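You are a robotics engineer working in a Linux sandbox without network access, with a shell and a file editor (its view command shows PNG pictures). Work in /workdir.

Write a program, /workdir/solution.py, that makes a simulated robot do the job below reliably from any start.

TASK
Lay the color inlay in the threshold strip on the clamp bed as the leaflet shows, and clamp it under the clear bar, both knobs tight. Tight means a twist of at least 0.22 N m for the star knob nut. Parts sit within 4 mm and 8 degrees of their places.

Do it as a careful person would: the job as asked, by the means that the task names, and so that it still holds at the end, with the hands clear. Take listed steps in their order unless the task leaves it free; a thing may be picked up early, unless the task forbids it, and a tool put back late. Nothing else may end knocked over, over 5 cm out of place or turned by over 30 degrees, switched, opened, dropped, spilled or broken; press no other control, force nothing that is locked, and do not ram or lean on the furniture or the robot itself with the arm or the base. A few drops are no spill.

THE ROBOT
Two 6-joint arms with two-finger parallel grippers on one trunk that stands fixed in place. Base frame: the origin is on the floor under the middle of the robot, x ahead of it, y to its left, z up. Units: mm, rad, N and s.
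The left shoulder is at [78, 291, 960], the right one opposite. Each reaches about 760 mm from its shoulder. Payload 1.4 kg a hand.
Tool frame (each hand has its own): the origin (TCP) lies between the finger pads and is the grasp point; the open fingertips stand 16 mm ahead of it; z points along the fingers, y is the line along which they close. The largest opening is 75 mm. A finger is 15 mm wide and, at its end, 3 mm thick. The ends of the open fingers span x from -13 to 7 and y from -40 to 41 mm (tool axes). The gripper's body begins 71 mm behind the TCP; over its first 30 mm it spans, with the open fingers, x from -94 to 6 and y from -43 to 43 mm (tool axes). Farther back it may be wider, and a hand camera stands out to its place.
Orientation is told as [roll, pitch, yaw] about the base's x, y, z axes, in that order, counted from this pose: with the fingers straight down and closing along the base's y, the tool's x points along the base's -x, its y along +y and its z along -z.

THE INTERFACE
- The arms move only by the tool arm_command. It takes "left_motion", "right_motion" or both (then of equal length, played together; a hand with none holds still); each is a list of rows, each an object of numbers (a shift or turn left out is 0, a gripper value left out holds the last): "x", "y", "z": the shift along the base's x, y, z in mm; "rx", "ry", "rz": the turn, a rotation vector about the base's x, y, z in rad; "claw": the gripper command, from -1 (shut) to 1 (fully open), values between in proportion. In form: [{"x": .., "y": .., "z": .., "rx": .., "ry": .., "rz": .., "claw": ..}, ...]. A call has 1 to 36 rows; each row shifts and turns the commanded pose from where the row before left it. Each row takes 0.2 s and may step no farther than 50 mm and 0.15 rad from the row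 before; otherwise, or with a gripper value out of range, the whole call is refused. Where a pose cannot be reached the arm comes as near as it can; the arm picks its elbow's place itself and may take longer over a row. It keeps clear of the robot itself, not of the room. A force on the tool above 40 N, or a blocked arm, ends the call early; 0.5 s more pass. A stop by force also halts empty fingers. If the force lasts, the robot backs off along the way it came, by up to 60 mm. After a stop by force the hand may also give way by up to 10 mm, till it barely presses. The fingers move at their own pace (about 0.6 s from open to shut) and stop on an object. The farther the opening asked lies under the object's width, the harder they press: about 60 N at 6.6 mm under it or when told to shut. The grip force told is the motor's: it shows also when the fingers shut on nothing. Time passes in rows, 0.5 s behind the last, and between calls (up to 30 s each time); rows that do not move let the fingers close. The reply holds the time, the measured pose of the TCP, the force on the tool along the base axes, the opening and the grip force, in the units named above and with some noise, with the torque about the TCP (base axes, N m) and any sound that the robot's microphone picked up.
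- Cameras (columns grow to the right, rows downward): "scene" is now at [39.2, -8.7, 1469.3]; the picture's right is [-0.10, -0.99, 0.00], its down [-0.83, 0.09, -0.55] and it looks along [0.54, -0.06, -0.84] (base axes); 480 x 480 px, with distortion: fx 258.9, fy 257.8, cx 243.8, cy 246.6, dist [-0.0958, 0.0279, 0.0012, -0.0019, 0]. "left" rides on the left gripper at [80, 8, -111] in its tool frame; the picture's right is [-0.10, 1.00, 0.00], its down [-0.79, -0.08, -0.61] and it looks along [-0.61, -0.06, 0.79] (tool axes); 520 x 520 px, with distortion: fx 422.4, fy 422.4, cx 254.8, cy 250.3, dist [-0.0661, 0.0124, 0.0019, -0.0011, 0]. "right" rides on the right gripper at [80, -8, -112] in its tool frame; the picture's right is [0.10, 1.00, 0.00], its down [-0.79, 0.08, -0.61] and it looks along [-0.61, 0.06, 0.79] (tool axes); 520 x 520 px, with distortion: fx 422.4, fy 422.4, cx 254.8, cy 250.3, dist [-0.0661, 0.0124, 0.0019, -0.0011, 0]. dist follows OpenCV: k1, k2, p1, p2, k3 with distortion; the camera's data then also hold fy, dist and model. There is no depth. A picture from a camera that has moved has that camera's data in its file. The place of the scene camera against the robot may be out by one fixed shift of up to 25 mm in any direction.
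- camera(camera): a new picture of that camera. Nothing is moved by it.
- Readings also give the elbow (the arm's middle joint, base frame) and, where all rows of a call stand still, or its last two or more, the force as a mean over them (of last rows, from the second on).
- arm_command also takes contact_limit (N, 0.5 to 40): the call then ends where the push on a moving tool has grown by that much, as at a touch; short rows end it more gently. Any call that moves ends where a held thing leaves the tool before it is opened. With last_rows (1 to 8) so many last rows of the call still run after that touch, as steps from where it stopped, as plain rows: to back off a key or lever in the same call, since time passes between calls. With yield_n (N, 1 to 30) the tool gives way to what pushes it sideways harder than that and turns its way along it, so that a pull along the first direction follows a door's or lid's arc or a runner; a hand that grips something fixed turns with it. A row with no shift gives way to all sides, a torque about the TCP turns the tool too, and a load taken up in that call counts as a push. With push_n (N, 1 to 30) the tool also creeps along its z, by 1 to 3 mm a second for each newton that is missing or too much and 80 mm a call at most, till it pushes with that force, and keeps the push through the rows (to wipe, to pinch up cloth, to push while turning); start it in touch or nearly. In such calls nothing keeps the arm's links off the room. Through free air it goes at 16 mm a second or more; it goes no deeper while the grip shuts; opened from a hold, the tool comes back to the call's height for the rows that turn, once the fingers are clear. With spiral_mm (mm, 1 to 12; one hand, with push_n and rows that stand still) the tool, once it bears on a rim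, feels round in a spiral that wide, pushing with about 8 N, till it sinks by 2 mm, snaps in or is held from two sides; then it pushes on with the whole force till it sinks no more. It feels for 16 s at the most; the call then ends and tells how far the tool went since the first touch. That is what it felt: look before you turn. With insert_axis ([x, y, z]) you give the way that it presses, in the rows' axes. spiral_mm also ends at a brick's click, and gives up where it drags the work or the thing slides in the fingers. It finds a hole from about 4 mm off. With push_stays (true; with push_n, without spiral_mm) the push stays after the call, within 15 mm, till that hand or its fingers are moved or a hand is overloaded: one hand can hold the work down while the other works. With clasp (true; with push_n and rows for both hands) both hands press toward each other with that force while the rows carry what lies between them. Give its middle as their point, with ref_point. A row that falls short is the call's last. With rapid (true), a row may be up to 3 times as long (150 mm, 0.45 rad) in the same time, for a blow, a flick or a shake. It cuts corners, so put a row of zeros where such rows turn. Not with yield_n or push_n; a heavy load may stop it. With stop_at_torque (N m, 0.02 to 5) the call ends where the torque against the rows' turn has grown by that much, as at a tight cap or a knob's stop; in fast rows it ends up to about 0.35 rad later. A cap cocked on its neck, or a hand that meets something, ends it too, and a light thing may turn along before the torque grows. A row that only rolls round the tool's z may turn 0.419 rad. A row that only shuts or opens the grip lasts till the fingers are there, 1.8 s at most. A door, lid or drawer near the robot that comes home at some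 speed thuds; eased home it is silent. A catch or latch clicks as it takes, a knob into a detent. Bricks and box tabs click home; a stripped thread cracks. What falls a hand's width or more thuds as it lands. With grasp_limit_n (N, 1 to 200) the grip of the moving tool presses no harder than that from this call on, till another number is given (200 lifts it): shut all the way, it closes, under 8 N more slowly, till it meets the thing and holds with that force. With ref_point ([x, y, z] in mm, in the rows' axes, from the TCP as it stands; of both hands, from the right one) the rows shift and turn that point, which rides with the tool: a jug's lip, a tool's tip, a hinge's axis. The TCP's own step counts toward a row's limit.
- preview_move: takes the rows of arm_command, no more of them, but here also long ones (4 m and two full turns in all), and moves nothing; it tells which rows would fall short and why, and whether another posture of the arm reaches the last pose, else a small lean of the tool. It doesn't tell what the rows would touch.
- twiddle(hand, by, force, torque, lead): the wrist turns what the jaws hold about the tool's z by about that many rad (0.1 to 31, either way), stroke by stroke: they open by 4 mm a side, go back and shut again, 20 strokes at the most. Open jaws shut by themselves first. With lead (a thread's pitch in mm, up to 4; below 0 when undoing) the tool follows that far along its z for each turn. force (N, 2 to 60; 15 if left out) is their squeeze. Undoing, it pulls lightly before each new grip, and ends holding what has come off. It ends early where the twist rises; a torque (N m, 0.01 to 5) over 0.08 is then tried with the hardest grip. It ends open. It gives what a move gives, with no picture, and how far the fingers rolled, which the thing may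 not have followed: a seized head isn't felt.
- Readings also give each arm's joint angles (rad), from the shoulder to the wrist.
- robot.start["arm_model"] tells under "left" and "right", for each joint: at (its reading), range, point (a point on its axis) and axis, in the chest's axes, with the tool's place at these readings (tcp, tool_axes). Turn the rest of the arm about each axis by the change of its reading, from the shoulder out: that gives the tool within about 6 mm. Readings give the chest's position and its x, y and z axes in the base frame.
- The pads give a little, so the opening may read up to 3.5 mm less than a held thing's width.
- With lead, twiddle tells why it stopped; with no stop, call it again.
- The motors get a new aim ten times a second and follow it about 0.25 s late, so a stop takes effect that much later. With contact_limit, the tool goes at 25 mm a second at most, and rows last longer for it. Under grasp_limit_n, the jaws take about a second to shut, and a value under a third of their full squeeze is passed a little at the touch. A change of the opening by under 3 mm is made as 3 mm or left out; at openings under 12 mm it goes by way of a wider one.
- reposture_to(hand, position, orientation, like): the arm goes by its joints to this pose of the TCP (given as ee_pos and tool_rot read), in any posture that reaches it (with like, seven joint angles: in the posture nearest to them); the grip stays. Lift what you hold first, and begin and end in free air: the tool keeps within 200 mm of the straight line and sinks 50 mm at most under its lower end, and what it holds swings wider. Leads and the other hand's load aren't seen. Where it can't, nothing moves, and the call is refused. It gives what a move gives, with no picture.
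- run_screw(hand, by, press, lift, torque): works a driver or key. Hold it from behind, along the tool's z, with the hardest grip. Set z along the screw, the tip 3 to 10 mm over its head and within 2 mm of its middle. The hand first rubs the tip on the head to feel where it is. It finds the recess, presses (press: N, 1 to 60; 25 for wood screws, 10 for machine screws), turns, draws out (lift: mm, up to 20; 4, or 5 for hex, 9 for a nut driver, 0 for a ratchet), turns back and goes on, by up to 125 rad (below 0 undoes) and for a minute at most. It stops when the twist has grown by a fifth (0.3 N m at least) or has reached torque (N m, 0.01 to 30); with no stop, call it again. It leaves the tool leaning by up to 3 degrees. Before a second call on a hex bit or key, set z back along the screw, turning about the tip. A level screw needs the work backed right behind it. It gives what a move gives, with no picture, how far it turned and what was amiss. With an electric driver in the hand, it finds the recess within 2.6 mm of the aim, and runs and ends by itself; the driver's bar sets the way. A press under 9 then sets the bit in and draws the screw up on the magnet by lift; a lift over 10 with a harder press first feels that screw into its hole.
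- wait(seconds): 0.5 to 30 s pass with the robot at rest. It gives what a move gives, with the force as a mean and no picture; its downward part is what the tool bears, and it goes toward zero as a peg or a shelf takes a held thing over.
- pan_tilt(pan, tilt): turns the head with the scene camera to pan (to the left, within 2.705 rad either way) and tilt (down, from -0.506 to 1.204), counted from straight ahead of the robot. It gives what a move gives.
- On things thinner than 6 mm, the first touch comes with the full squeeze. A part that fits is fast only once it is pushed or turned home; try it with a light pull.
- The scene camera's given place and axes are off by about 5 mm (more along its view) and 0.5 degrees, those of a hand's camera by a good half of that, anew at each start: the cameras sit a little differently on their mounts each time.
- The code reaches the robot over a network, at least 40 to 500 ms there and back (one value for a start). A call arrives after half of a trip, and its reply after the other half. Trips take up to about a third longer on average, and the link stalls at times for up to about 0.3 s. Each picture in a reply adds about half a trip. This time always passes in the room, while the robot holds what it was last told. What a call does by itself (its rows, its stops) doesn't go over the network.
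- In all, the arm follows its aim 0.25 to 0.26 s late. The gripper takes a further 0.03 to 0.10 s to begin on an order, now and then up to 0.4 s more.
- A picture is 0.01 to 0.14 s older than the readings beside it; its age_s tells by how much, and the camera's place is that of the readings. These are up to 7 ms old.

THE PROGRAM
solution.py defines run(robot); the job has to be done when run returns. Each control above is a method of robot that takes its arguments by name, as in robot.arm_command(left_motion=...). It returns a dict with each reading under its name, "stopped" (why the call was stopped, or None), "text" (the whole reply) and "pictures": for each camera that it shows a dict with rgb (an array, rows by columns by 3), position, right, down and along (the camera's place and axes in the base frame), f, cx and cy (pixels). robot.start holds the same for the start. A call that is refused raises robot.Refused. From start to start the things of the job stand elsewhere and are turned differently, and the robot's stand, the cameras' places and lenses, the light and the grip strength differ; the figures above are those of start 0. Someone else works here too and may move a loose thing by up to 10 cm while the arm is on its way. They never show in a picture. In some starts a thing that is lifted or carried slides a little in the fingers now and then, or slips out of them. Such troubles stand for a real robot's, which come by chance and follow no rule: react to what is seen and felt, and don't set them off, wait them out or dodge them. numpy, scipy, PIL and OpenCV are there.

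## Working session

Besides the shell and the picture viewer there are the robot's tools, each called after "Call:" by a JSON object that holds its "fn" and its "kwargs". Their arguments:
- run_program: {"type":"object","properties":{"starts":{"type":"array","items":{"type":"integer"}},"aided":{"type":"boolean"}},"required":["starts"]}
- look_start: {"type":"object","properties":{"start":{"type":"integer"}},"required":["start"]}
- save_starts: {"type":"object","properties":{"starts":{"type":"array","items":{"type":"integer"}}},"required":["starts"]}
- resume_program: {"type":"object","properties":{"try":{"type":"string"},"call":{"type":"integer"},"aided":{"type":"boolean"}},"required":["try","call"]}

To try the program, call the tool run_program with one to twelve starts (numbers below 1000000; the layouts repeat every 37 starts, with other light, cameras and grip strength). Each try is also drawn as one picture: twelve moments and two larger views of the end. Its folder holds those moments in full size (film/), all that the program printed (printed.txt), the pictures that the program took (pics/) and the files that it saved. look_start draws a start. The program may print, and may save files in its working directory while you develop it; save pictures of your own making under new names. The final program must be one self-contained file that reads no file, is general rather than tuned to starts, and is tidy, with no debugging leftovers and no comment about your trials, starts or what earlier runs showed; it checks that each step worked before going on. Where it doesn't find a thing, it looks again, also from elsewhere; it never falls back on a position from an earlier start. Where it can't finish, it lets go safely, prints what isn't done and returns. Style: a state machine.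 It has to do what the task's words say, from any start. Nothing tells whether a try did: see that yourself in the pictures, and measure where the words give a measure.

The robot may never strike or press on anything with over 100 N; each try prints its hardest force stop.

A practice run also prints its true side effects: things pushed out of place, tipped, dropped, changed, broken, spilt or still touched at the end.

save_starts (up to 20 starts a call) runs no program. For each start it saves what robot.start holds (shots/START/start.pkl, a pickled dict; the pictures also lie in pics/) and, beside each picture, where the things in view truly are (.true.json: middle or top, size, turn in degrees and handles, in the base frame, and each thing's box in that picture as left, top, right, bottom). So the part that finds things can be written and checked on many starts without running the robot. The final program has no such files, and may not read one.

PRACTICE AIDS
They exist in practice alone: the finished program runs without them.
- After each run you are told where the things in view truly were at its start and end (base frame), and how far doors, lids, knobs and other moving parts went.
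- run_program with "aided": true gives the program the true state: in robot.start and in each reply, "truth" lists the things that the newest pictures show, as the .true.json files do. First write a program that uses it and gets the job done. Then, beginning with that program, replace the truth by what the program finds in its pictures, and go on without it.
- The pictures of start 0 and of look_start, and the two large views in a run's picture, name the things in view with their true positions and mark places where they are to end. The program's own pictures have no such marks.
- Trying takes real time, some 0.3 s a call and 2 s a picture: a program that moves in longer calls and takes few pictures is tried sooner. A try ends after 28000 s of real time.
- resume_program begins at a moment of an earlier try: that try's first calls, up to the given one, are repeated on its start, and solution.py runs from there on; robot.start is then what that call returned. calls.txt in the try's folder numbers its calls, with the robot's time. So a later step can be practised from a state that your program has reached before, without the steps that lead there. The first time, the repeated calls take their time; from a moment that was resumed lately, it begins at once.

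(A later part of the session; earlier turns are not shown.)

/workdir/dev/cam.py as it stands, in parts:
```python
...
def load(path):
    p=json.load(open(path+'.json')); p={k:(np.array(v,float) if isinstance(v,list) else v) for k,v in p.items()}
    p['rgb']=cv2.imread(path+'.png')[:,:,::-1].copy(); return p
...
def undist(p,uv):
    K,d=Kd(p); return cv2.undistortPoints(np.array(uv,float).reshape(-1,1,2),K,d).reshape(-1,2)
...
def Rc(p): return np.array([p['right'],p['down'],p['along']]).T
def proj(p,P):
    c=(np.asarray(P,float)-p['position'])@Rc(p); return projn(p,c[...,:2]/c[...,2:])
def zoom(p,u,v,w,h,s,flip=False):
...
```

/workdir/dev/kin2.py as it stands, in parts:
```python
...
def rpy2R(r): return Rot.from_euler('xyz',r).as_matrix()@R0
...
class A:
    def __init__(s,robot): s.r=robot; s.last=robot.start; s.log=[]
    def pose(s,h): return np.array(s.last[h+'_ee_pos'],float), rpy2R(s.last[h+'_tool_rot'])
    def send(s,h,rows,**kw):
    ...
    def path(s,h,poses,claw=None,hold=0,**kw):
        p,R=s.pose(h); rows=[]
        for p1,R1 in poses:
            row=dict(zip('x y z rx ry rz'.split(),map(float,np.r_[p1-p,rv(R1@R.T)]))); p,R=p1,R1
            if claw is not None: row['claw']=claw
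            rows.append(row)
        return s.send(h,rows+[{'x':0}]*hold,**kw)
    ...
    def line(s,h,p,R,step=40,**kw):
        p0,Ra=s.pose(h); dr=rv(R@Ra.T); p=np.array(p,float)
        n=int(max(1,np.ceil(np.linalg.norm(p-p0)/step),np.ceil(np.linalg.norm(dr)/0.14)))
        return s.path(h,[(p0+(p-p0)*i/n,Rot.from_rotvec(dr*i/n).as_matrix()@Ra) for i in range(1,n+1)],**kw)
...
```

Call:
{"fn": "run_program", "kwargs": {"starts": [3,4], "aided": true}}

```text
start 3: the program ran to its end; ended at 286 s after 219 calls; force stops 0; side effects: none; picture: runs/006_start3/film.png
truly, at the start (base frame, mm): grooved threshold strip middle [412.0, 17.0, 758.0], turned -84.0 degrees; blue inlay piece middle [410.0, 364.0, 758.0], turned 11.0 degrees; blue inlay piece middle [355.0, -270.0, 758.0], turned 155.0 degrees; brown inlay piece middle [663.0, -234.0, 754.0], turned 70.0 degrees; brown inlay piece middle [521.0, -328.0, 758.0], turned 164.0 degrees; green inlay piece middle [603.0, -234.0, 758.0], turned -179.0 degrees; green inlay piece middle [518.0, 287.0, 758.0], turned -10.0 degrees; pink inlay piece middle [360.0, 221.0, 758.0], turned -121.0 degrees; pink inlay piece middle [593.0, 329.0, 758.0], turned -125.0 degrees; black inlay piece middle [483.0, 369.0, 758.0], turned -24.0 degrees; black inlay piece middle [453.0, -382.0, 758.0], turned 48.0 degrees; clear pressure bar middle [617.0, -20.0, 758.0], turned -90.0 degrees; star knob nut middle [447.0, 211.0, 763.0], turned 169.0 degrees; star knob nut middle [587.0, -305.0, 763.0], turned -172.0 degrees
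truly, at the end (base frame, mm): grooved threshold strip middle [412.0, 17.0, 758.0], turned -84.0 degrees; blue inlay piece middle [410.0, 364.0, 758.0], turned 11.0 degrees; blue inlay piece middle [355.0, -270.0, 758.0], turned 155.0 degrees; brown inlay piece middle [521.0, -328.0, 758.0], turned 164.0 degrees; green inlay piece middle [603.0, -234.0, 758.0], turned -179.0 degrees; green inlay piece middle [518.0, 287.0, 758.0], turned -10.0 degrees; pink inlay piece middle [360.0, 221.0, 758.0], turned -121.0 degrees; pink inlay piece middle [593.0, 329.0, 758.0], turned -125.0 degrees; black inlay piece middle [483.0, 369.0, 758.0], turned -24.0 degrees; black inlay piece middle [453.0, -382.0, 758.0], turned 48.0 degrees; clear pressure bar middle [617.0, -20.0, 758.0], turned -90.0 degrees; star knob nut middle [447.0, 211.0, 763.0], turned 169.0 degrees; star knob nut middle [587.0, -305.0, 763.0], turned -172.0 degrees; inlay clamp bed middle [517.0, -20.0, 782.0], turned -90.0 degrees; inlay parts board middle [497.0, -20.0, 746.0], turned -90.0 degrees; inlay leaflet middle [837.0, -33.0, 873.0], turned -99.0 degrees
[518.38197718  -3.32455567 768.        ] ['stopped', 'text', 'taken', 'truth', 'pictures']
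0 [[-0.7, 0.5, -5.7], [0.3, 0.9, 0.8], [-0.4, 1.0, 0.1], [-1.0, 1.0, -0.7], [-0.2, -1.1, -0.6]] [-0.11  0.   -0.17]
0 [[1.0, -2.4, 5.4], [0.9, 0.8, 2.1], [-0.5, -0.4, -2.2], [-0.5, 0.2, -1.7], [-0.3, 0.6, -2.2]] [0.   0.16 0.05]
0 [[1.0, 2.0, 3.9], [-0.3, -0.4, 0.1], [-0.4, -0.3, 0.3], [-0.5, -0.3, -1.6], [0.5, 0.4, 0.3]] [-0.06 -0.05 -0.07]
0 [[0.4, -3.2, 1.1], [-0.2, 1.6, 0.7], [0.1, 0.8, 0.5], [0.5, -0.3, -1.6], [0.2, 0.4, -1.6]] [ 0.   -0.    0.23]
0 [[-2.1, -0.0, -2.7], [0.3, -0.4, -0.5], [0.6, 1.2, 1.0], [-0.5, -1.0, -0.6], [1.0, 0.2, 3.5]] [ 0.11 -0.27 -0.03]
3 [[0.3, 1.1, 1.3], [-0.6, 0.7, -0.0], [0.5, -0.4, -0.5], [0.8, -0.3, -0.4], [-1.7, -0.6, -2.5]] [-0.06  0.49  0.09]
3 [[1.5, -1.5, -2.4], [-0.1, 1.0, -0.1], [-1.4, -0.4, 0.9], [0.4, -0.2, 1.9], [-0.0, -0.2, 1.0]] [ 0.23 -0.11  0.02]
3 [[-0.7, 1.3, 2.8], [-0.0, -1.1, 0.3], [1.3, -0.0, -0.2], [0.2, -0.1, -1.0], [0.2, -0.1, -0.9]] [-0.11 -0.    0.17]
3 [[-3.0, 1.3, -6.4], [1.0, -0.2, 2.6], [0.7, 0.4, 1.4], [0.5, 0.0, 0.7], [0.2, -0.2, 0.8]] [0.   0.11 0.09]
3 [[-0.3, -0.1, -4.6], [-0.6, 0.2, 0.4], [0.2, 0.5, 1.4], [0.3, 0.0, 1.3], [-1.0, -0.2, -1.1]] [ 0.    0.11 -0.02]
0 [[-0.7, -0.2, -0.7], [-0.6, -0.9, 1.7], [0.9, -0.3, 2.5], [1.2, 0.9, 1.6], [0.2, -1.6, 0.0]] [-0.17  0.   -0.17]
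0 [[-1.4, 0.9, -0.2], [-0.7, -0.3, -2.0], [-0.7, -0.5, -1.3], [0.9, -0.0, 0.3], [-0.5, 0.2, -1.0]] [ 0.11  0.06 -0.23]
0 [[0.4, -1.5, -1.5], [0.6, 0.6, 0.1], [-0.2, 0.0, 0.5], [-0.4, 0.2, 0.2], [-0.3, 0.0, 0.9]] [-0.11 -0.   -0.06]
0 [[1.3, -0.5, 2.9], [1.1, -0.8, 0.5], [-0.7, 0.4, -1.6], [-0.8, 1.1, -2.7], [0.6, 0.3, 0.8]] [ 0.11 -0.23 -0.06]
0 [[-1.6, -0.8, -1.0], [1.9, -0.1, 2.7], [1.9, 0.1, 2.0], [-1.0, -0.3, -1.4], [-1.3, 0.2, -2.5]] [-0.    0.34 -0.06]
3 [[-0.0, 0.5, -0.5], [-1.0, 0.2, 0.4], [1.0, -0.4, 3.1], [0.3, -0.1, 1.1], [0.2, -0.1, 0.4]] [0.11 0.   0.06]
3 [[-3.1, 0.4, -1.7], [0.3, 0.8, -0.8], [1.9, 0.2, 0.5], [-0.2, -0.1, -1.6], [-0.2, -0.3, -1.3]] [-0.11  0.11 -0.06]
3 [[0.9, 1.0, -0.0], [-1.2, -1.1, -0.3], [0.4, 0.1, 2.2], [0.4, -0.1, 1.1], [0.5, -0.6, 1.1]] [ 0.   -0.11  0.06]
3 [[-0.5, 0.5, -1.5], [0.5, 0.1, 0.6], [0.2, 0.1, 0.4], [-0.6, 0.3, -0.7], [-0.6, 0.3, -0.7]] [-0.12  0.29  0.17]
3 [[1.0, -0.1, -3.0], [0.1, 0.2, 0.7], [-1.0, -0.7, 2.0], [0.3, 0.2, 1.8], [0.2, -0.4, 0.7]] [ 0.    0.   -0.17]

start 4: the program ran to its end; ended at 262 s after 219 calls; force stops 0; side effects: none; picture: runs/006_start4/film.png
truly, at the start (base frame, mm): grooved threshold strip middle [258.0, -49.0, 758.0], turned 96.0 degrees; blue inlay piece middle [252.0, 296.0, 758.0], turned 8.0 degrees; blue inlay piece middle [358.0, -499.0, 746.0], turned -15.0 degrees; brown inlay piece middle [425.0, -305.0, 758.0], turned 155.0 degrees; brown inlay piece middle [503.0, -394.0, 758.0], turned 75.0 degrees; green inlay piece middle [263.0, -491.0, 750.0], turned 44.0 degrees; green inlay piece middle [442.0, 234.0, 758.0], turned -112.0 degrees; pink inlay piece middle [466.0, 305.0, 758.0], turned 112.0 degrees; pink inlay piece middle [327.0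, 169.0, 758.0], turned -36.0 degrees; black inlay piece middle [386.0, 326.0, 758.0], turned -52.0 degrees; black inlay piece middle [322.0, -363.0, 758.0], turned 138.0 degrees; clear pressure bar middle [578.0, 71.0, 755.0], turned 72.0 degrees; star knob nut middle [412.0, 173.0, 763.0], turned -76.0 degrees; star knob nut middle [413.0, -391.0, 763.0], turned -113.0 degrees; inlay clamp bed middle [417.0, -70.0, 782.0], turned -90.0 degrees; inlay parts board middle [397.0, -70.0, 746.0], turned -90.0 degrees
truly, at the end (base frame, mm): grooved threshold strip middle [258.0, -49.0, 758.0], turned 96.0 degrees; blue inlay piece middle [252.0, 296.0, 758.0], turned 8.0 degrees; blue inlay piece middle [358.0, -499.0, 746.0], turned -15.0 degrees; brown inlay piece middle [425.0, -305.0, 758.0], turned 155.0 degrees; brown inlay piece middle [503.0, -394.0, 758.0], turned 75.0 degrees; green inlay piece middle [442.0, 234.0, 758.0], turned -112.0 degrees; pink inlay piece middle [466.0, 305.0, 758.0], turned 112.0 degrees; pink inlay piece middle [327.0, 169.0, 758.0], turned -36.0 degrees; black inlay piece middle [386.0, 326.0, 758.0], turned -52.0 degrees; black inlay piece middle [322.0, -363.0, 758.0], turned 138.0 degrees; clear pressure bar middle [578.0, 71.0, 755.0], turned 72.0 degrees; star knob nut middle [412.0, 173.0, 763.0], turned -76.0 degrees; star knob nut middle [413.0, -391.0, 763.0], turned -113.0 degrees; inlay clamp bed middle [417.0, -70.0, 782.0], turned -90.0 degrees; inlay parts board middle [397.0, -70.0, 746.0], turned -90.0 degrees; inlay leaflet middle [784.0, -108.0, 873.0], turned -96.0 degrees
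[422.10181388 -56.32642775 768.        ] ['stopped', 'text', 'taken', 'truth', 'pictures']
0 [[1.8, 0.8, -0.4], [1.8, -0.0, -0.2], [-1.6, -0.8, -4.2], [1.3, 0.9, 2.4], [-0.9, -0.7, -0.8]] [0.   0.27 0.03]
0 [[-0.2, -0.4, -1.7], [0.3, -1.5, 0.2], [0.8, 0.4, 1.8], [0.8, -1.0, 1.1], [0.1, 1.0, 0.7]] [ 0.   -0.27  0.14]
0 [[-0.3, -0.2, 2.5], [0.2, 0.6, 1.1], [-0.2, 0.7, -0.9], [-0.7, 0.2, -2.9], [-0.7, 0.3, -2.9]] [-0.11  0.27  0.14]
0 [[-0.3, 0.8, 0.7], [-0.2, -0.1, -1.0], [-0.3, -0.0, -0.7], [1.6, -1.0, 1.2], [-0.6, -0.8, 0.2]] [-0.   -0.22 -0.01]
0 [[1.6, 0.5, 4.9], [0.8, -1.0, -0.4], [-0.6, 0.5, -1.2], [-1.1, 0.1, -2.3], [-0.8, -0.3, -2.2]] [ 0.    0.16 -0.12]
3 [[1.0, 0.9, 1.4], [-0.9, -0.5, -0.2], [0.5, 0.1, 1.4], [0.6, 0.6, 1.4], [0.4, -0.4, 0.5]] [ 0.   -0.16  0.06]
3 [[-2.4, -1.2, 2.3], [2.5, 0.9, -1.2], [-0.5, -0.3, -5.2], [-0.7, -0.1, -1.5], [0.7, 0.6, 2.7]] [ 0.23 -0.49  0.02]
3 [[0.0, 2.0, 5.1], [0.2, 0.1, 1.3], [-0.7, -0.5, -1.8], [-0.7, -0.5, -1.7], [0.9, -0.0, -1.4]] [-0.11  0.   -0.06]
3 [[0.3, 1.7, -2.3], [-1.5, -0.9, 0.2], [0.9, -0.4, 2.2], [0.2, -0.3, 2.3], [-0.1, -0.2, 1.2]] [ 0.11 -0.22  0.16]
3 [[-0.0, -2.0, -6.7], [-0.7, -0.7, -0.7], [-0.5, 0.4, 1.6], [1.4, 1.4, 4.5], [-1.3, -0.1, -1.0]] [-0.17  0.11 -0.02]
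0 [[0.0, -1.2, -1.4], [0.4, -0.6, -0.3], [0.4, -0.5, 0.8], [0.1, -0.1, 1.8], [0.4, -1.0, 0.8]] [-0.   -0.23 -0.23]
0 [[-1.8, 3.0, 0.8], [0.2, -0.4, 0.3], [0.0, -0.5, -0.4], [1.5, -0.8, -0.1], [1.3, 0.2, -0.0]] [ 0.   -0.11 -0.06]
0 [[-1.0, 0.7, 0.5], [0.3, 0.3, -0.5], [0.4, 0.1, -0.3], [-0.0, 0.1, -0.2], [-0.7, -0.3, -2.3]] [-0.11  0.4  -0.06]
0 [[-0.7, 0.1, 0.5], [-0.8, 0.2, 0.2], [-0.4, -0.6, 1.0], [-0.5, 0.1, 1.2], [0.5, 0.1, 0.7]] [ 0.11 -0.11  0.29]
0 [[-0.2, -1.3, -4.1], [-0.1, -0.3, -1.4], [0.7, -0.2, -0.4], [0.7, -0.1, 0.7], [-0.4, 0.2, 0.5]] [-0.11  0.06 -0.34]
3 [[-0.5, 1.5, 4.6], [1.5, 0.3, 0.4], [0.5, 0.2, -0.3], [-1.0, -0.5, -1.6], [-0.8, -0.6, -1.2]] [ 0.   -0.23  0.06]
3 [[1.3, -1.2, 0.7], [0.9, 0.1, 0.3], [-1.1, -0.0, -1.9], [-1.2, 0.1, -1.9], [1.5, 0.9, 2.2]] [ 0.   -0.23 -0.06]
3 [[-0.3, 1.5, 3.8], [0.4, 0.0, 0.4], [0.6, 0.3, -0.1], [-1.0, -0.3, -3.6], [-1.2, -0.4, -2.2]] [-0.11  0.4  -0.06]
3 [[0.4, -1.6, 1.4], [-0.2, -0.0, -0.0], [-0.0, -0.3, 1.2], [-0.0, -0.1, 1.2], [0.3, -0.2, 0.9]] [-0.   -0.17 -0.23]
3 [[-1.3, 0.9, -1.4], [1.5, 0.8, -0.2], [1.6, 0.3, -0.1], [1.4, -0.4, -0.0], [-2.1, -0.9, -2.3]] [-0.    0.52 -0.06]
```

```bash
cd /workdir; ls runs/006*; cat runs/006*3/printed.txt
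```

```text
runs/006_start3:
calls.txt
film
film.png
log.pkl
pics
printed.txt
solution.py

runs/006_start4:
calls.txt
film
film.png
log.pkl
pics
printed.txt
solution.py
[518.38197718  -3.32455567 768.        ] ['stopped', 'text', 'taken', 'truth', 'pictures']
0 [[-0.7, 0.5, -5.7], [0.3, 0.9, 0.8], [-0.4, 1.0, 0.1], [-1.0, 1.0, -0.7], [-0.2, -1.1, -0.6]] [-0.11  0.   -0.17]
0 [[1.0, -2.4, 5.4], [0.9, 0.8, 2.1], [-0.5, -0.4, -2.2], [-0.5, 0.2, -1.7], [-0.3, 0.6, -2.2]] [0.   0.16 0.05]
0 [[1.0, 2.0, 3.9], [-0.3, -0.4, 0.1], [-0.4, -0.3, 0.3], [-0.5, -0.3, -1.6], [0.5, 0.4, 0.3]] [-0.06 -0.05 -0.07]
0 [[0.4, -3.2, 1.1], [-0.2, 1.6, 0.7], [0.1, 0.8, 0.5], [0.5, -0.3, -1.6], [0.2, 0.4, -1.6]] [ 0.   -0.    0.23]
0 [[-2.1, -0.0, -2.7], [0.3, -0.4, -0.5], [0.6, 1.2, 1.0], [-0.5, -1.0, -0.6], [1.0, 0.2, 3.5]] [ 0.11 -0.27 -0.03]
3 [[0.3, 1.1, 1.3], [-0.6, 0.7, -0.0], [0.5, -0.4, -0.5], [0.8, -0.3, -0.4], [-1.7, -0.6, -2.5]] [-0.06  0.49  0.09]
3 [[1.5, -1.5, -2.4], [-0.1, 1.0, -0.1], [-1.4, -0.4, 0.9], [0.4, -0.2, 1.9], [-0.0, -0.2, 1.0]] [ 0.23 -0.11  0.02]
3 [[-0.7, 1.3, 2.8], [-0.0, -1.1, 0.3], [1.3, -0.0, -0.2], [0.2, -0.1, -1.0], [0.2, -0.1, -0.9]] [-0.11 -0.    0.17]
3 [[-3.0, 1.3, -6.4], [1.0, -0.2, 2.6], [0.7, 0.4, 1.4], [0.5, 0.0, 0.7], [0.2, -0.2, 0.8]] [0.   0.11 0.09]
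3 [[-0.3, -0.1, -4.6], [-0.6, 0.2, 0.4], [0.2, 0.5, 1.4], [0.3, 0.0, 1.3], [-1.0, -0.2, -1.1]] [ 0.    0.11 -0.02]
0 [[-0.7, -0.2, -0.7], [-0.6, -0.9, 1.7], [0.9, -0.3, 2.5], [1.2, 0.9, 1.6], [0.2, -1.6, 0.0]] [-0.17  0.   -0.17]
0 [[-1.4, 0.9, -0.2], [-0.7, -0.3, -2.0], [-0.7, -0.5, -1.3], [0.9, -0.0, 0.3], [-0.5, 0.2, -1.0]] [ 0.11  0.06 -0.23]
0 [[0.4, -1.5, -1.5], [0.6, 0.6, 0.1], [-0.2, 0.0, 0.5], [-0.4, 0.2, 0.2], [-0.3, 0.0, 0.9]] [-0.11 -0.   -0.06]
0 [[1.3, -0.5, 2.9], [1.1, -0.8, 0.5], [-0.7, 0.4, -1.6], [-0.8, 1.1, -2.7], [0.6, 0.3, 0.8]] [ 0.11 -0.23 -0.06]
0 [[-1.6, -0.8, -1.0], [1.9, -0.1, 2.7], [1.9, 0.1, 2.0], [-1.0, -0.3, -1.4], [-1.3, 0.2, -2.5]] [-0.    0.34 -0.06]
3 [[-0.0, 0.5, -0.5], [-1.0, 0.2, 0.4], [1.0, -0.4, 3.1], [0.3, -0.1, 1.1], [0.2, -0.1, 0.4]] [0.11 0.   0.06]
3 [[-3.1, 0.4, -1.7], [0.3, 0.8, -0.8], [1.9, 0.2, 0.5], [-0.2, -0.1, -1.6], [-0.2, -0.3, -1.3]] [-0.11  0.11 -0.06]
3 [[0.9, 1.0, -0.0], [-1.2, -1.1, -0.3], [0.4, 0.1, 2.2], [0.4, -0.1, 1.1], [0.5, -0.6, 1.1]] [ 0.   -0.11  0.06]
3 [[-0.5, 0.5, -1.5], [0.5, 0.1, 0.6], [0.2, 0.1, 0.4], [-0.6, 0.3, -0.7], [-0.6, 0.3, -0.7]] [-0.12  0.29  0.17]
3 [[1.0, -0.1, -3.0], [0.1, 0.2, 0.7], [-1.0, -0.7, 2.0], [0.3, 0.2, 1.8], [0.2, -0.4, 0.7]] [ 0.    0.   -0.17]
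```

```bash
cd /workdir; cat > /tmp/t.py <<'EOF'
import sys; sys.path.insert(0,'/workdir/dev')
from cam import *
import pickle
L=pickle.load(open('runs/006_start3/log.pkl','rb'))
ims=[cv2.resize(l['pic']['rgb'][::-1,::-1,::-1],(260,260),interpolation=cv2.INTER_AREA) for l in L[1:25]]
cv2.imwrite('/tmp/m.png',np.vstack([np.hstack(ims[i*6:i*6+6]) for i in range(4)]))
p=load('runs/004_start4/pics/037_right')
def z(p,u,v,w,h,s):
    im=p['rgb'][::-1,::-1][v:v+h,u:u+w]; return cv2.resize(im[:,:,::-1],None,fx=s,fy=s,interpolation=cv2.INTER_CUBIC)
q=load('runs/003_start3/pics/021_left'); r=load('runs/004_start4/pics/028_right')
cv2.imwrite('/tmp/m2.png',np.vstack([np.hstack([z(p,40,220,100,100,4),z(p,225,235,100,100,4),z(q,170,120,100,100,4),z(r,400,190,100,100,4)]),np.hstack([z(q,170,330,100,100,4),z(load('runs/004_start4/pics/034_right'),70,275,100,100,4),z(load('runs/004_start4/pics/016_right'),40,260,100,100,4),z(r,230,260,100,100,4)])]))
EOF
python3 /tmp/t.py
```

```text
(no output)
```

View /tmp/m.png

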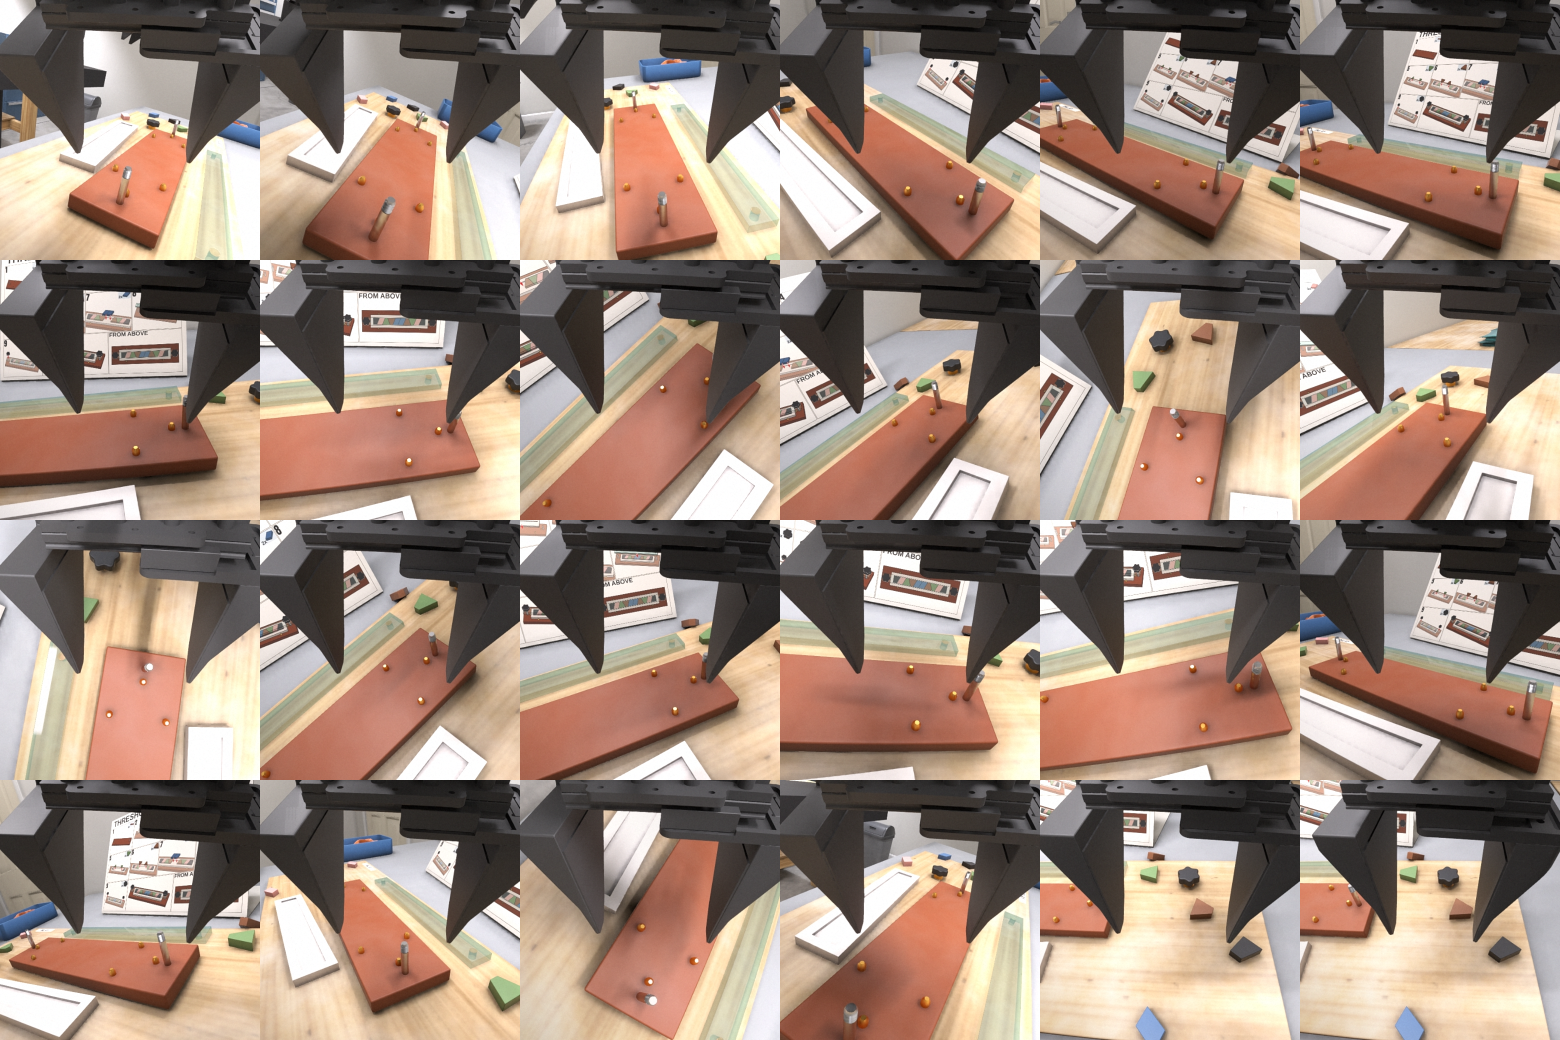

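View /tmp/m2.png

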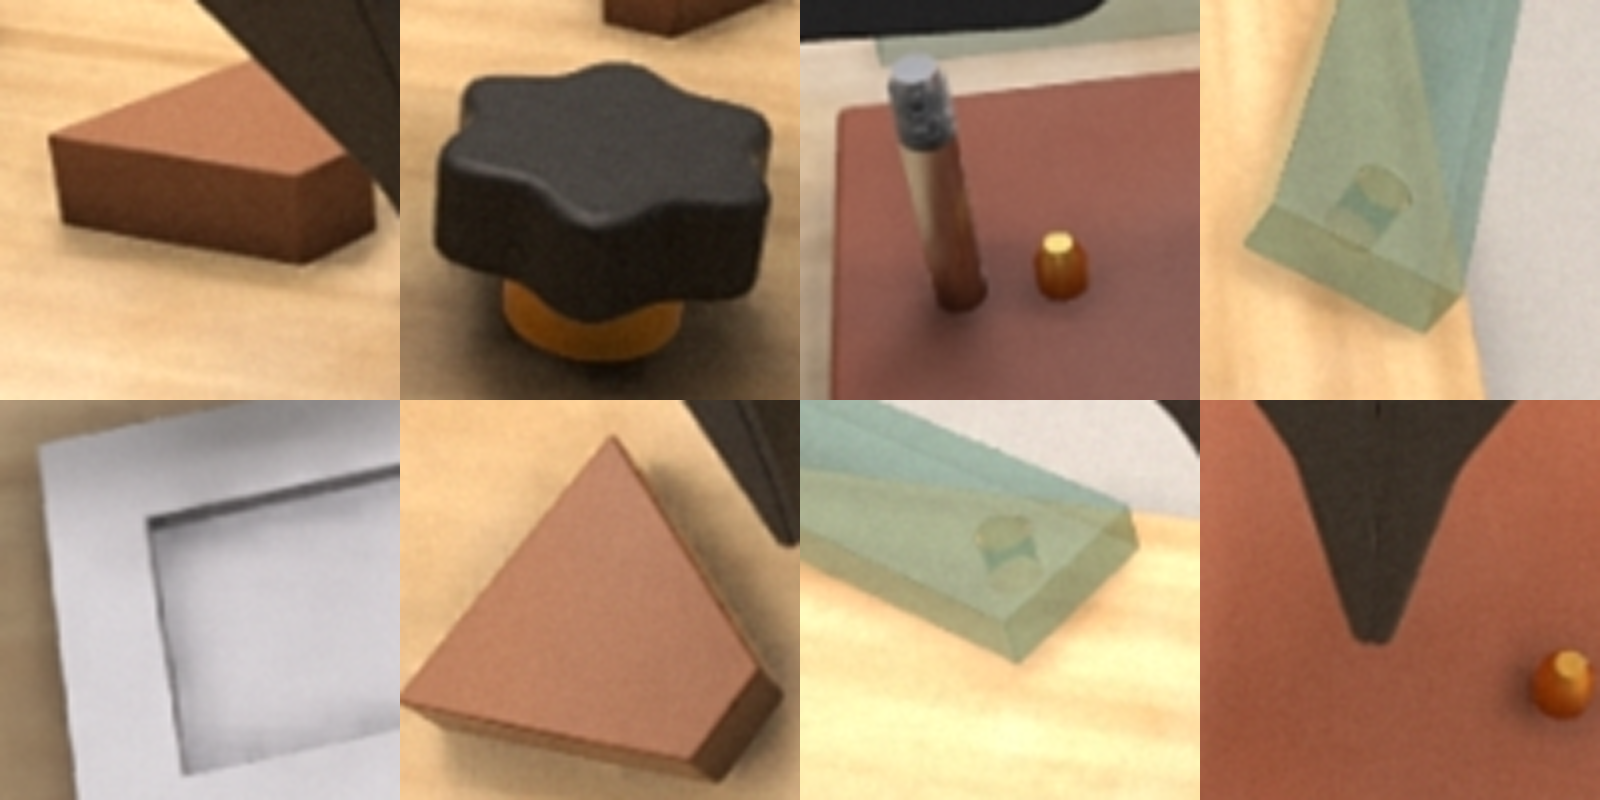

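```bash
cd /workdir; cat > /tmp/t.py <<'EOF'
import sys; sys.path.insert(0,'/workdir/dev')
from cam import *
import pickle
L=pickle.load(open('runs/006_start3/log.pkl','rb'))
ims=[]
for i in (23,25,27,50,52,54):
    p=L[i]['pic']; h=L[i]['h']; print(i,h,L[i]['rd'][h+'_grip_width'])
    im=(255*(p['rgb']/255.)**0.6).astype(np.uint8)[150:,:,::-1].copy()
    for x in range(0,520,50): cv2.line(im,(x,0),(x,6),(255,0,0)); cv2.putText(im,str(x),(x+2,16),0,.35,(255,0,0))
    for y in range(200,520,50): cv2.line(im,(0,y-150),(6,y-150),(255,0,0)); cv2.putText(im,str(y),(8,y-146),0,.35,(255,0,0))
    ims.append(im)
cv2.imwrite('/tmp/m.png',np.vstack([np.hstack(ims[:3]),np.hstack(ims[3:])]))
from kin2 import *
for s in range(6):
  st=pickle.load(open(f'shots/{s}/start.pkl','rb'))
  for h in ('left','right'):
    p=st['pictures'][h]; R=rpy2R(st[h+'_tool_rot'])
    print(s,h,np.round(R.T@(p['position']-st[h+'_ee_pos']),1),np.round((R.T@Rc(p)).T.ravel(),3),p['f'],p['cx'],p['cy'])
EOF
python3 /tmp/t.py
```

```text
23 right 75.0
25 right 38.0
27 right 0.0
50 left 75.0
52 left 38.0
54 left 0.0
0 left [  80.3    8.  -112.3] [-0.096  0.995  0.002 -0.787 -0.075 -0.613 -0.61  -0.06   0.79 ] 422.4 254.8 250.3
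0 right [  79.4   -7.7 -111.7] [ 0.1    0.995  0.001 -0.786  0.079 -0.613 -0.609  0.061  0.79 ] 422.4 254.8 250.3
1 left [  80.4    7.6 -112.5] [-0.098  0.995  0.001 -0.787 -0.076 -0.612 -0.609 -0.061  0.791] 422.4 254.8 250.3
1 right [  79.9   -8.8 -111.7] [ 0.098  0.995  0.001 -0.788  0.078 -0.61  -0.607  0.059  0.792] 422.4 254.8 250.3
2 left [  80.2    7.6 -112.3] [-0.096  0.995 -0.    -0.787 -0.076 -0.613 -0.61  -0.059  0.79 ] 422.4 254.8 250.3
2 right [  80.4   -8.9 -111.9] [ 0.098  0.995 -0.    -0.787  0.077 -0.612 -0.609  0.06   0.791] 422.4 254.8 250.3
3 left [  80.1    8.1 -112.4] [-0.098  0.995 -0.001 -0.787 -0.078 -0.612 -0.609 -0.059  0.791] 422.4 254.8 250.3
3 right [  80.7   -7.4 -111.4] [ 0.098  0.995 -0.002 -0.787  0.076 -0.612 -0.609  0.061  0.791] 422.4 254.8 250.3
4 left [  79.6    8.  -112.5] [-0.098  0.995 -0.001 -0.787 -0.078 -0.612 -0.609 -0.059  0.791] 422.4 254.8 250.3
4 right [  79.7   -6.8 -111.4] [ 0.097  0.995 -0.002 -0.787  0.075 -0.612 -0.609  0.061  0.791] 422.4 254.8 250.3
5 left [  80.1    7.9 -112.1] [-0.098  0.995 -0.001 -0.788 -0.078 -0.611 -0.608 -0.059  0.792] 422.4 254.8 250.3
5 right [  80.8   -8.  -111.5] [ 0.098  0.995 -0.    -0.788  0.077 -0.611 -0.608  0.06   0.792] 422.4 254.8 250.3
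```

View /tmp/m.png

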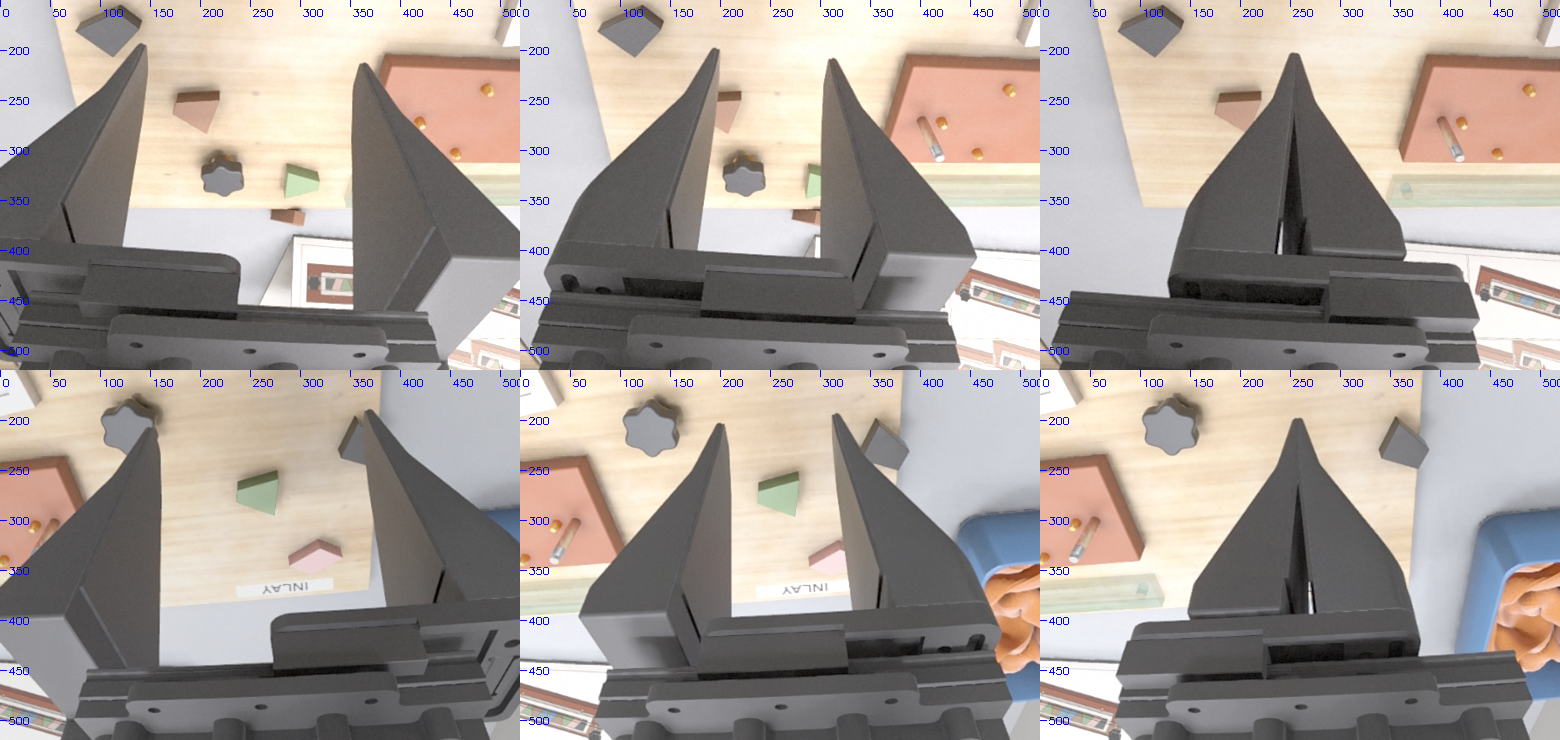

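```bash
cd /workdir
cat > /tmp/t.py <<'EOF'
import sys; sys.path.insert(0,'/workdir/dev')
from cam import *
import pickle
from kin2 import *
np.set_printoptions(precision=1,suppress=True,linewidth=150)
L=pickle.load(open('runs/006_start3/log.pkl','rb'))
p=L[23]['pic']
Rm=np.array([[0.098,0.995,0],[-0.787,0.077,-0.612],[-0.609,0.060,0.791]]).T; cm=np.array([80,-8,-111.6])
def tri(obs,side):
    A=[];b=[]
    for w,uv in obs:
        d=Rm@np.r_[undist(p,uv)[0],1]; d/=np.linalg.norm(d); o=cm-[0,side*w/2,0]
        M=np.eye(3)-np.outer(d,d); A.append(M); b.append(M@o)
    return np.linalg.lstsq(np.vstack(A),np.hstack(b),rcond=None)[0]
print('L tipo',tri([(75,(140,193)),(38,(193,198)),(0,(250,203))],-1))
print('L tipi',tri([(75,(146,195)),(38,(199,200))],-1))
print('L kink',tri([(75,(103,239)),(38,(165,246)),(0,(234,251))],-1))
print('L base',tri([(38,(65,336)),(0,(147,355))],-1))
print('L in',tri([(75,(147,218)),(38,(199,222))],-1))
print('R tipo',tri([(75,(367,214)),(38,(316,208)),(0,(259,204))],1))
print('R kink',tri([(75,(398,254)),(38,(338,254)),(0,(275,255))],1))
print('R base',tri([(38,(456,405)),(0,(364,396))],1))
print('R in',tri([(75,(352,240)),(38,(302,236))],1))
# colours
for s in range(0,20,2):
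  for c in ('scene','right'):
    p=load(f'shots/{s}/pics/000_{c}'); th=json.load(open(f'shots/{s}/pics/000_{c}.true.json'))['things']
    out={}
    for t in th:
        if 'box' in t and ('piece' in t['name'] or 'bed' in t['name'] or 'board' in t['name']):
            x0,y0,x1,y1=t['box']; u,v=(x0+x1)//2,(y0+y1)//2
            if 'board' in t['name']: col=np.median(p['rgb'][y0:y1,x0:x1].reshape(-1,3),0)
            else: col=p['rgb'][v-1:v+2,u-1:u+2].reshape(-1,3).mean(0)
            out[t['name'].split()[0 if 'piece' in t['name'] else -1]]=[int(x) for x in col]
    if c=='scene' or s<8: print(s,c,out)
EOF
python3 /tmp/t.py
```

```text
L tipo [ 4.6 -2.4 12.8]
L tipi [ 2.1 -0.9 16.1]
L kink [  5.3  -6.9 -15.5]
L base [  3.6 -24.2 -51.1]
L in [-5.9 -0.6 13.9]
R tipo [ 5.7  0.9 10.7]
R kink [  5.2   5.3 -13.2]
R base [ 10.   20.2 -65. ]
R in [-7.  -1.3 12.1]
0 scene {'blue': [129, 153, 178], 'brown': [149, 97, 62], 'green': [134, 156, 99], 'pink': [232, 188, 170], 'black': [96, 86, 77], 'board': [206, 183, 146], 'bed': [208, 139, 105]}
0 right {'blue': [144, 172, 202], 'brown': [165, 109, 74], 'green': [173, 195, 129], 'black': [126, 117, 105], 'board': [230, 201, 153], 'bed': [160, 104, 76]}
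2 scene {'blue': [133, 165, 224], 'brown': [194, 137, 111], 'green': [129, 150, 107], 'pink': [233, 196, 197], 'black': [71, 64, 67], 'bed': [221, 146, 126], 'board': [224, 203, 185]}
2 right {'blue': [131, 169, 217], 'brown': [191, 139, 107], 'green': [162, 194, 134], 'black': [66, 64, 63], 'bed': [190, 121, 95], 'board': [240, 215, 171]}
4 scene {'blue': [108, 124, 146], 'brown': [182, 119, 81], 'green': [123, 135, 86], 'pink': [252, 205, 186], 'black': [94, 83, 76], 'bed': [221, 140, 107], 'board': [218, 185, 147]}
numpy/_core/fromnumeric.py:3860: RuntimeWarning: Mean of empty slice.
  return _methods._mean(a, axis=axis, dtype=dtype,
numpy/_core/_methods.py:136: RuntimeWarning: invalid value encountered in divide
  ret = um.true_divide(
Traceback (most recent call last):
  File "/tmp/t.py", line 34, in <module>
    out[t['name'].split()[0 if 'piece' in t['name'] else -1]]=[int(x) for x in col]
                                                               ~~~^^^
ValueError: cannot convert float NaN to integer
```

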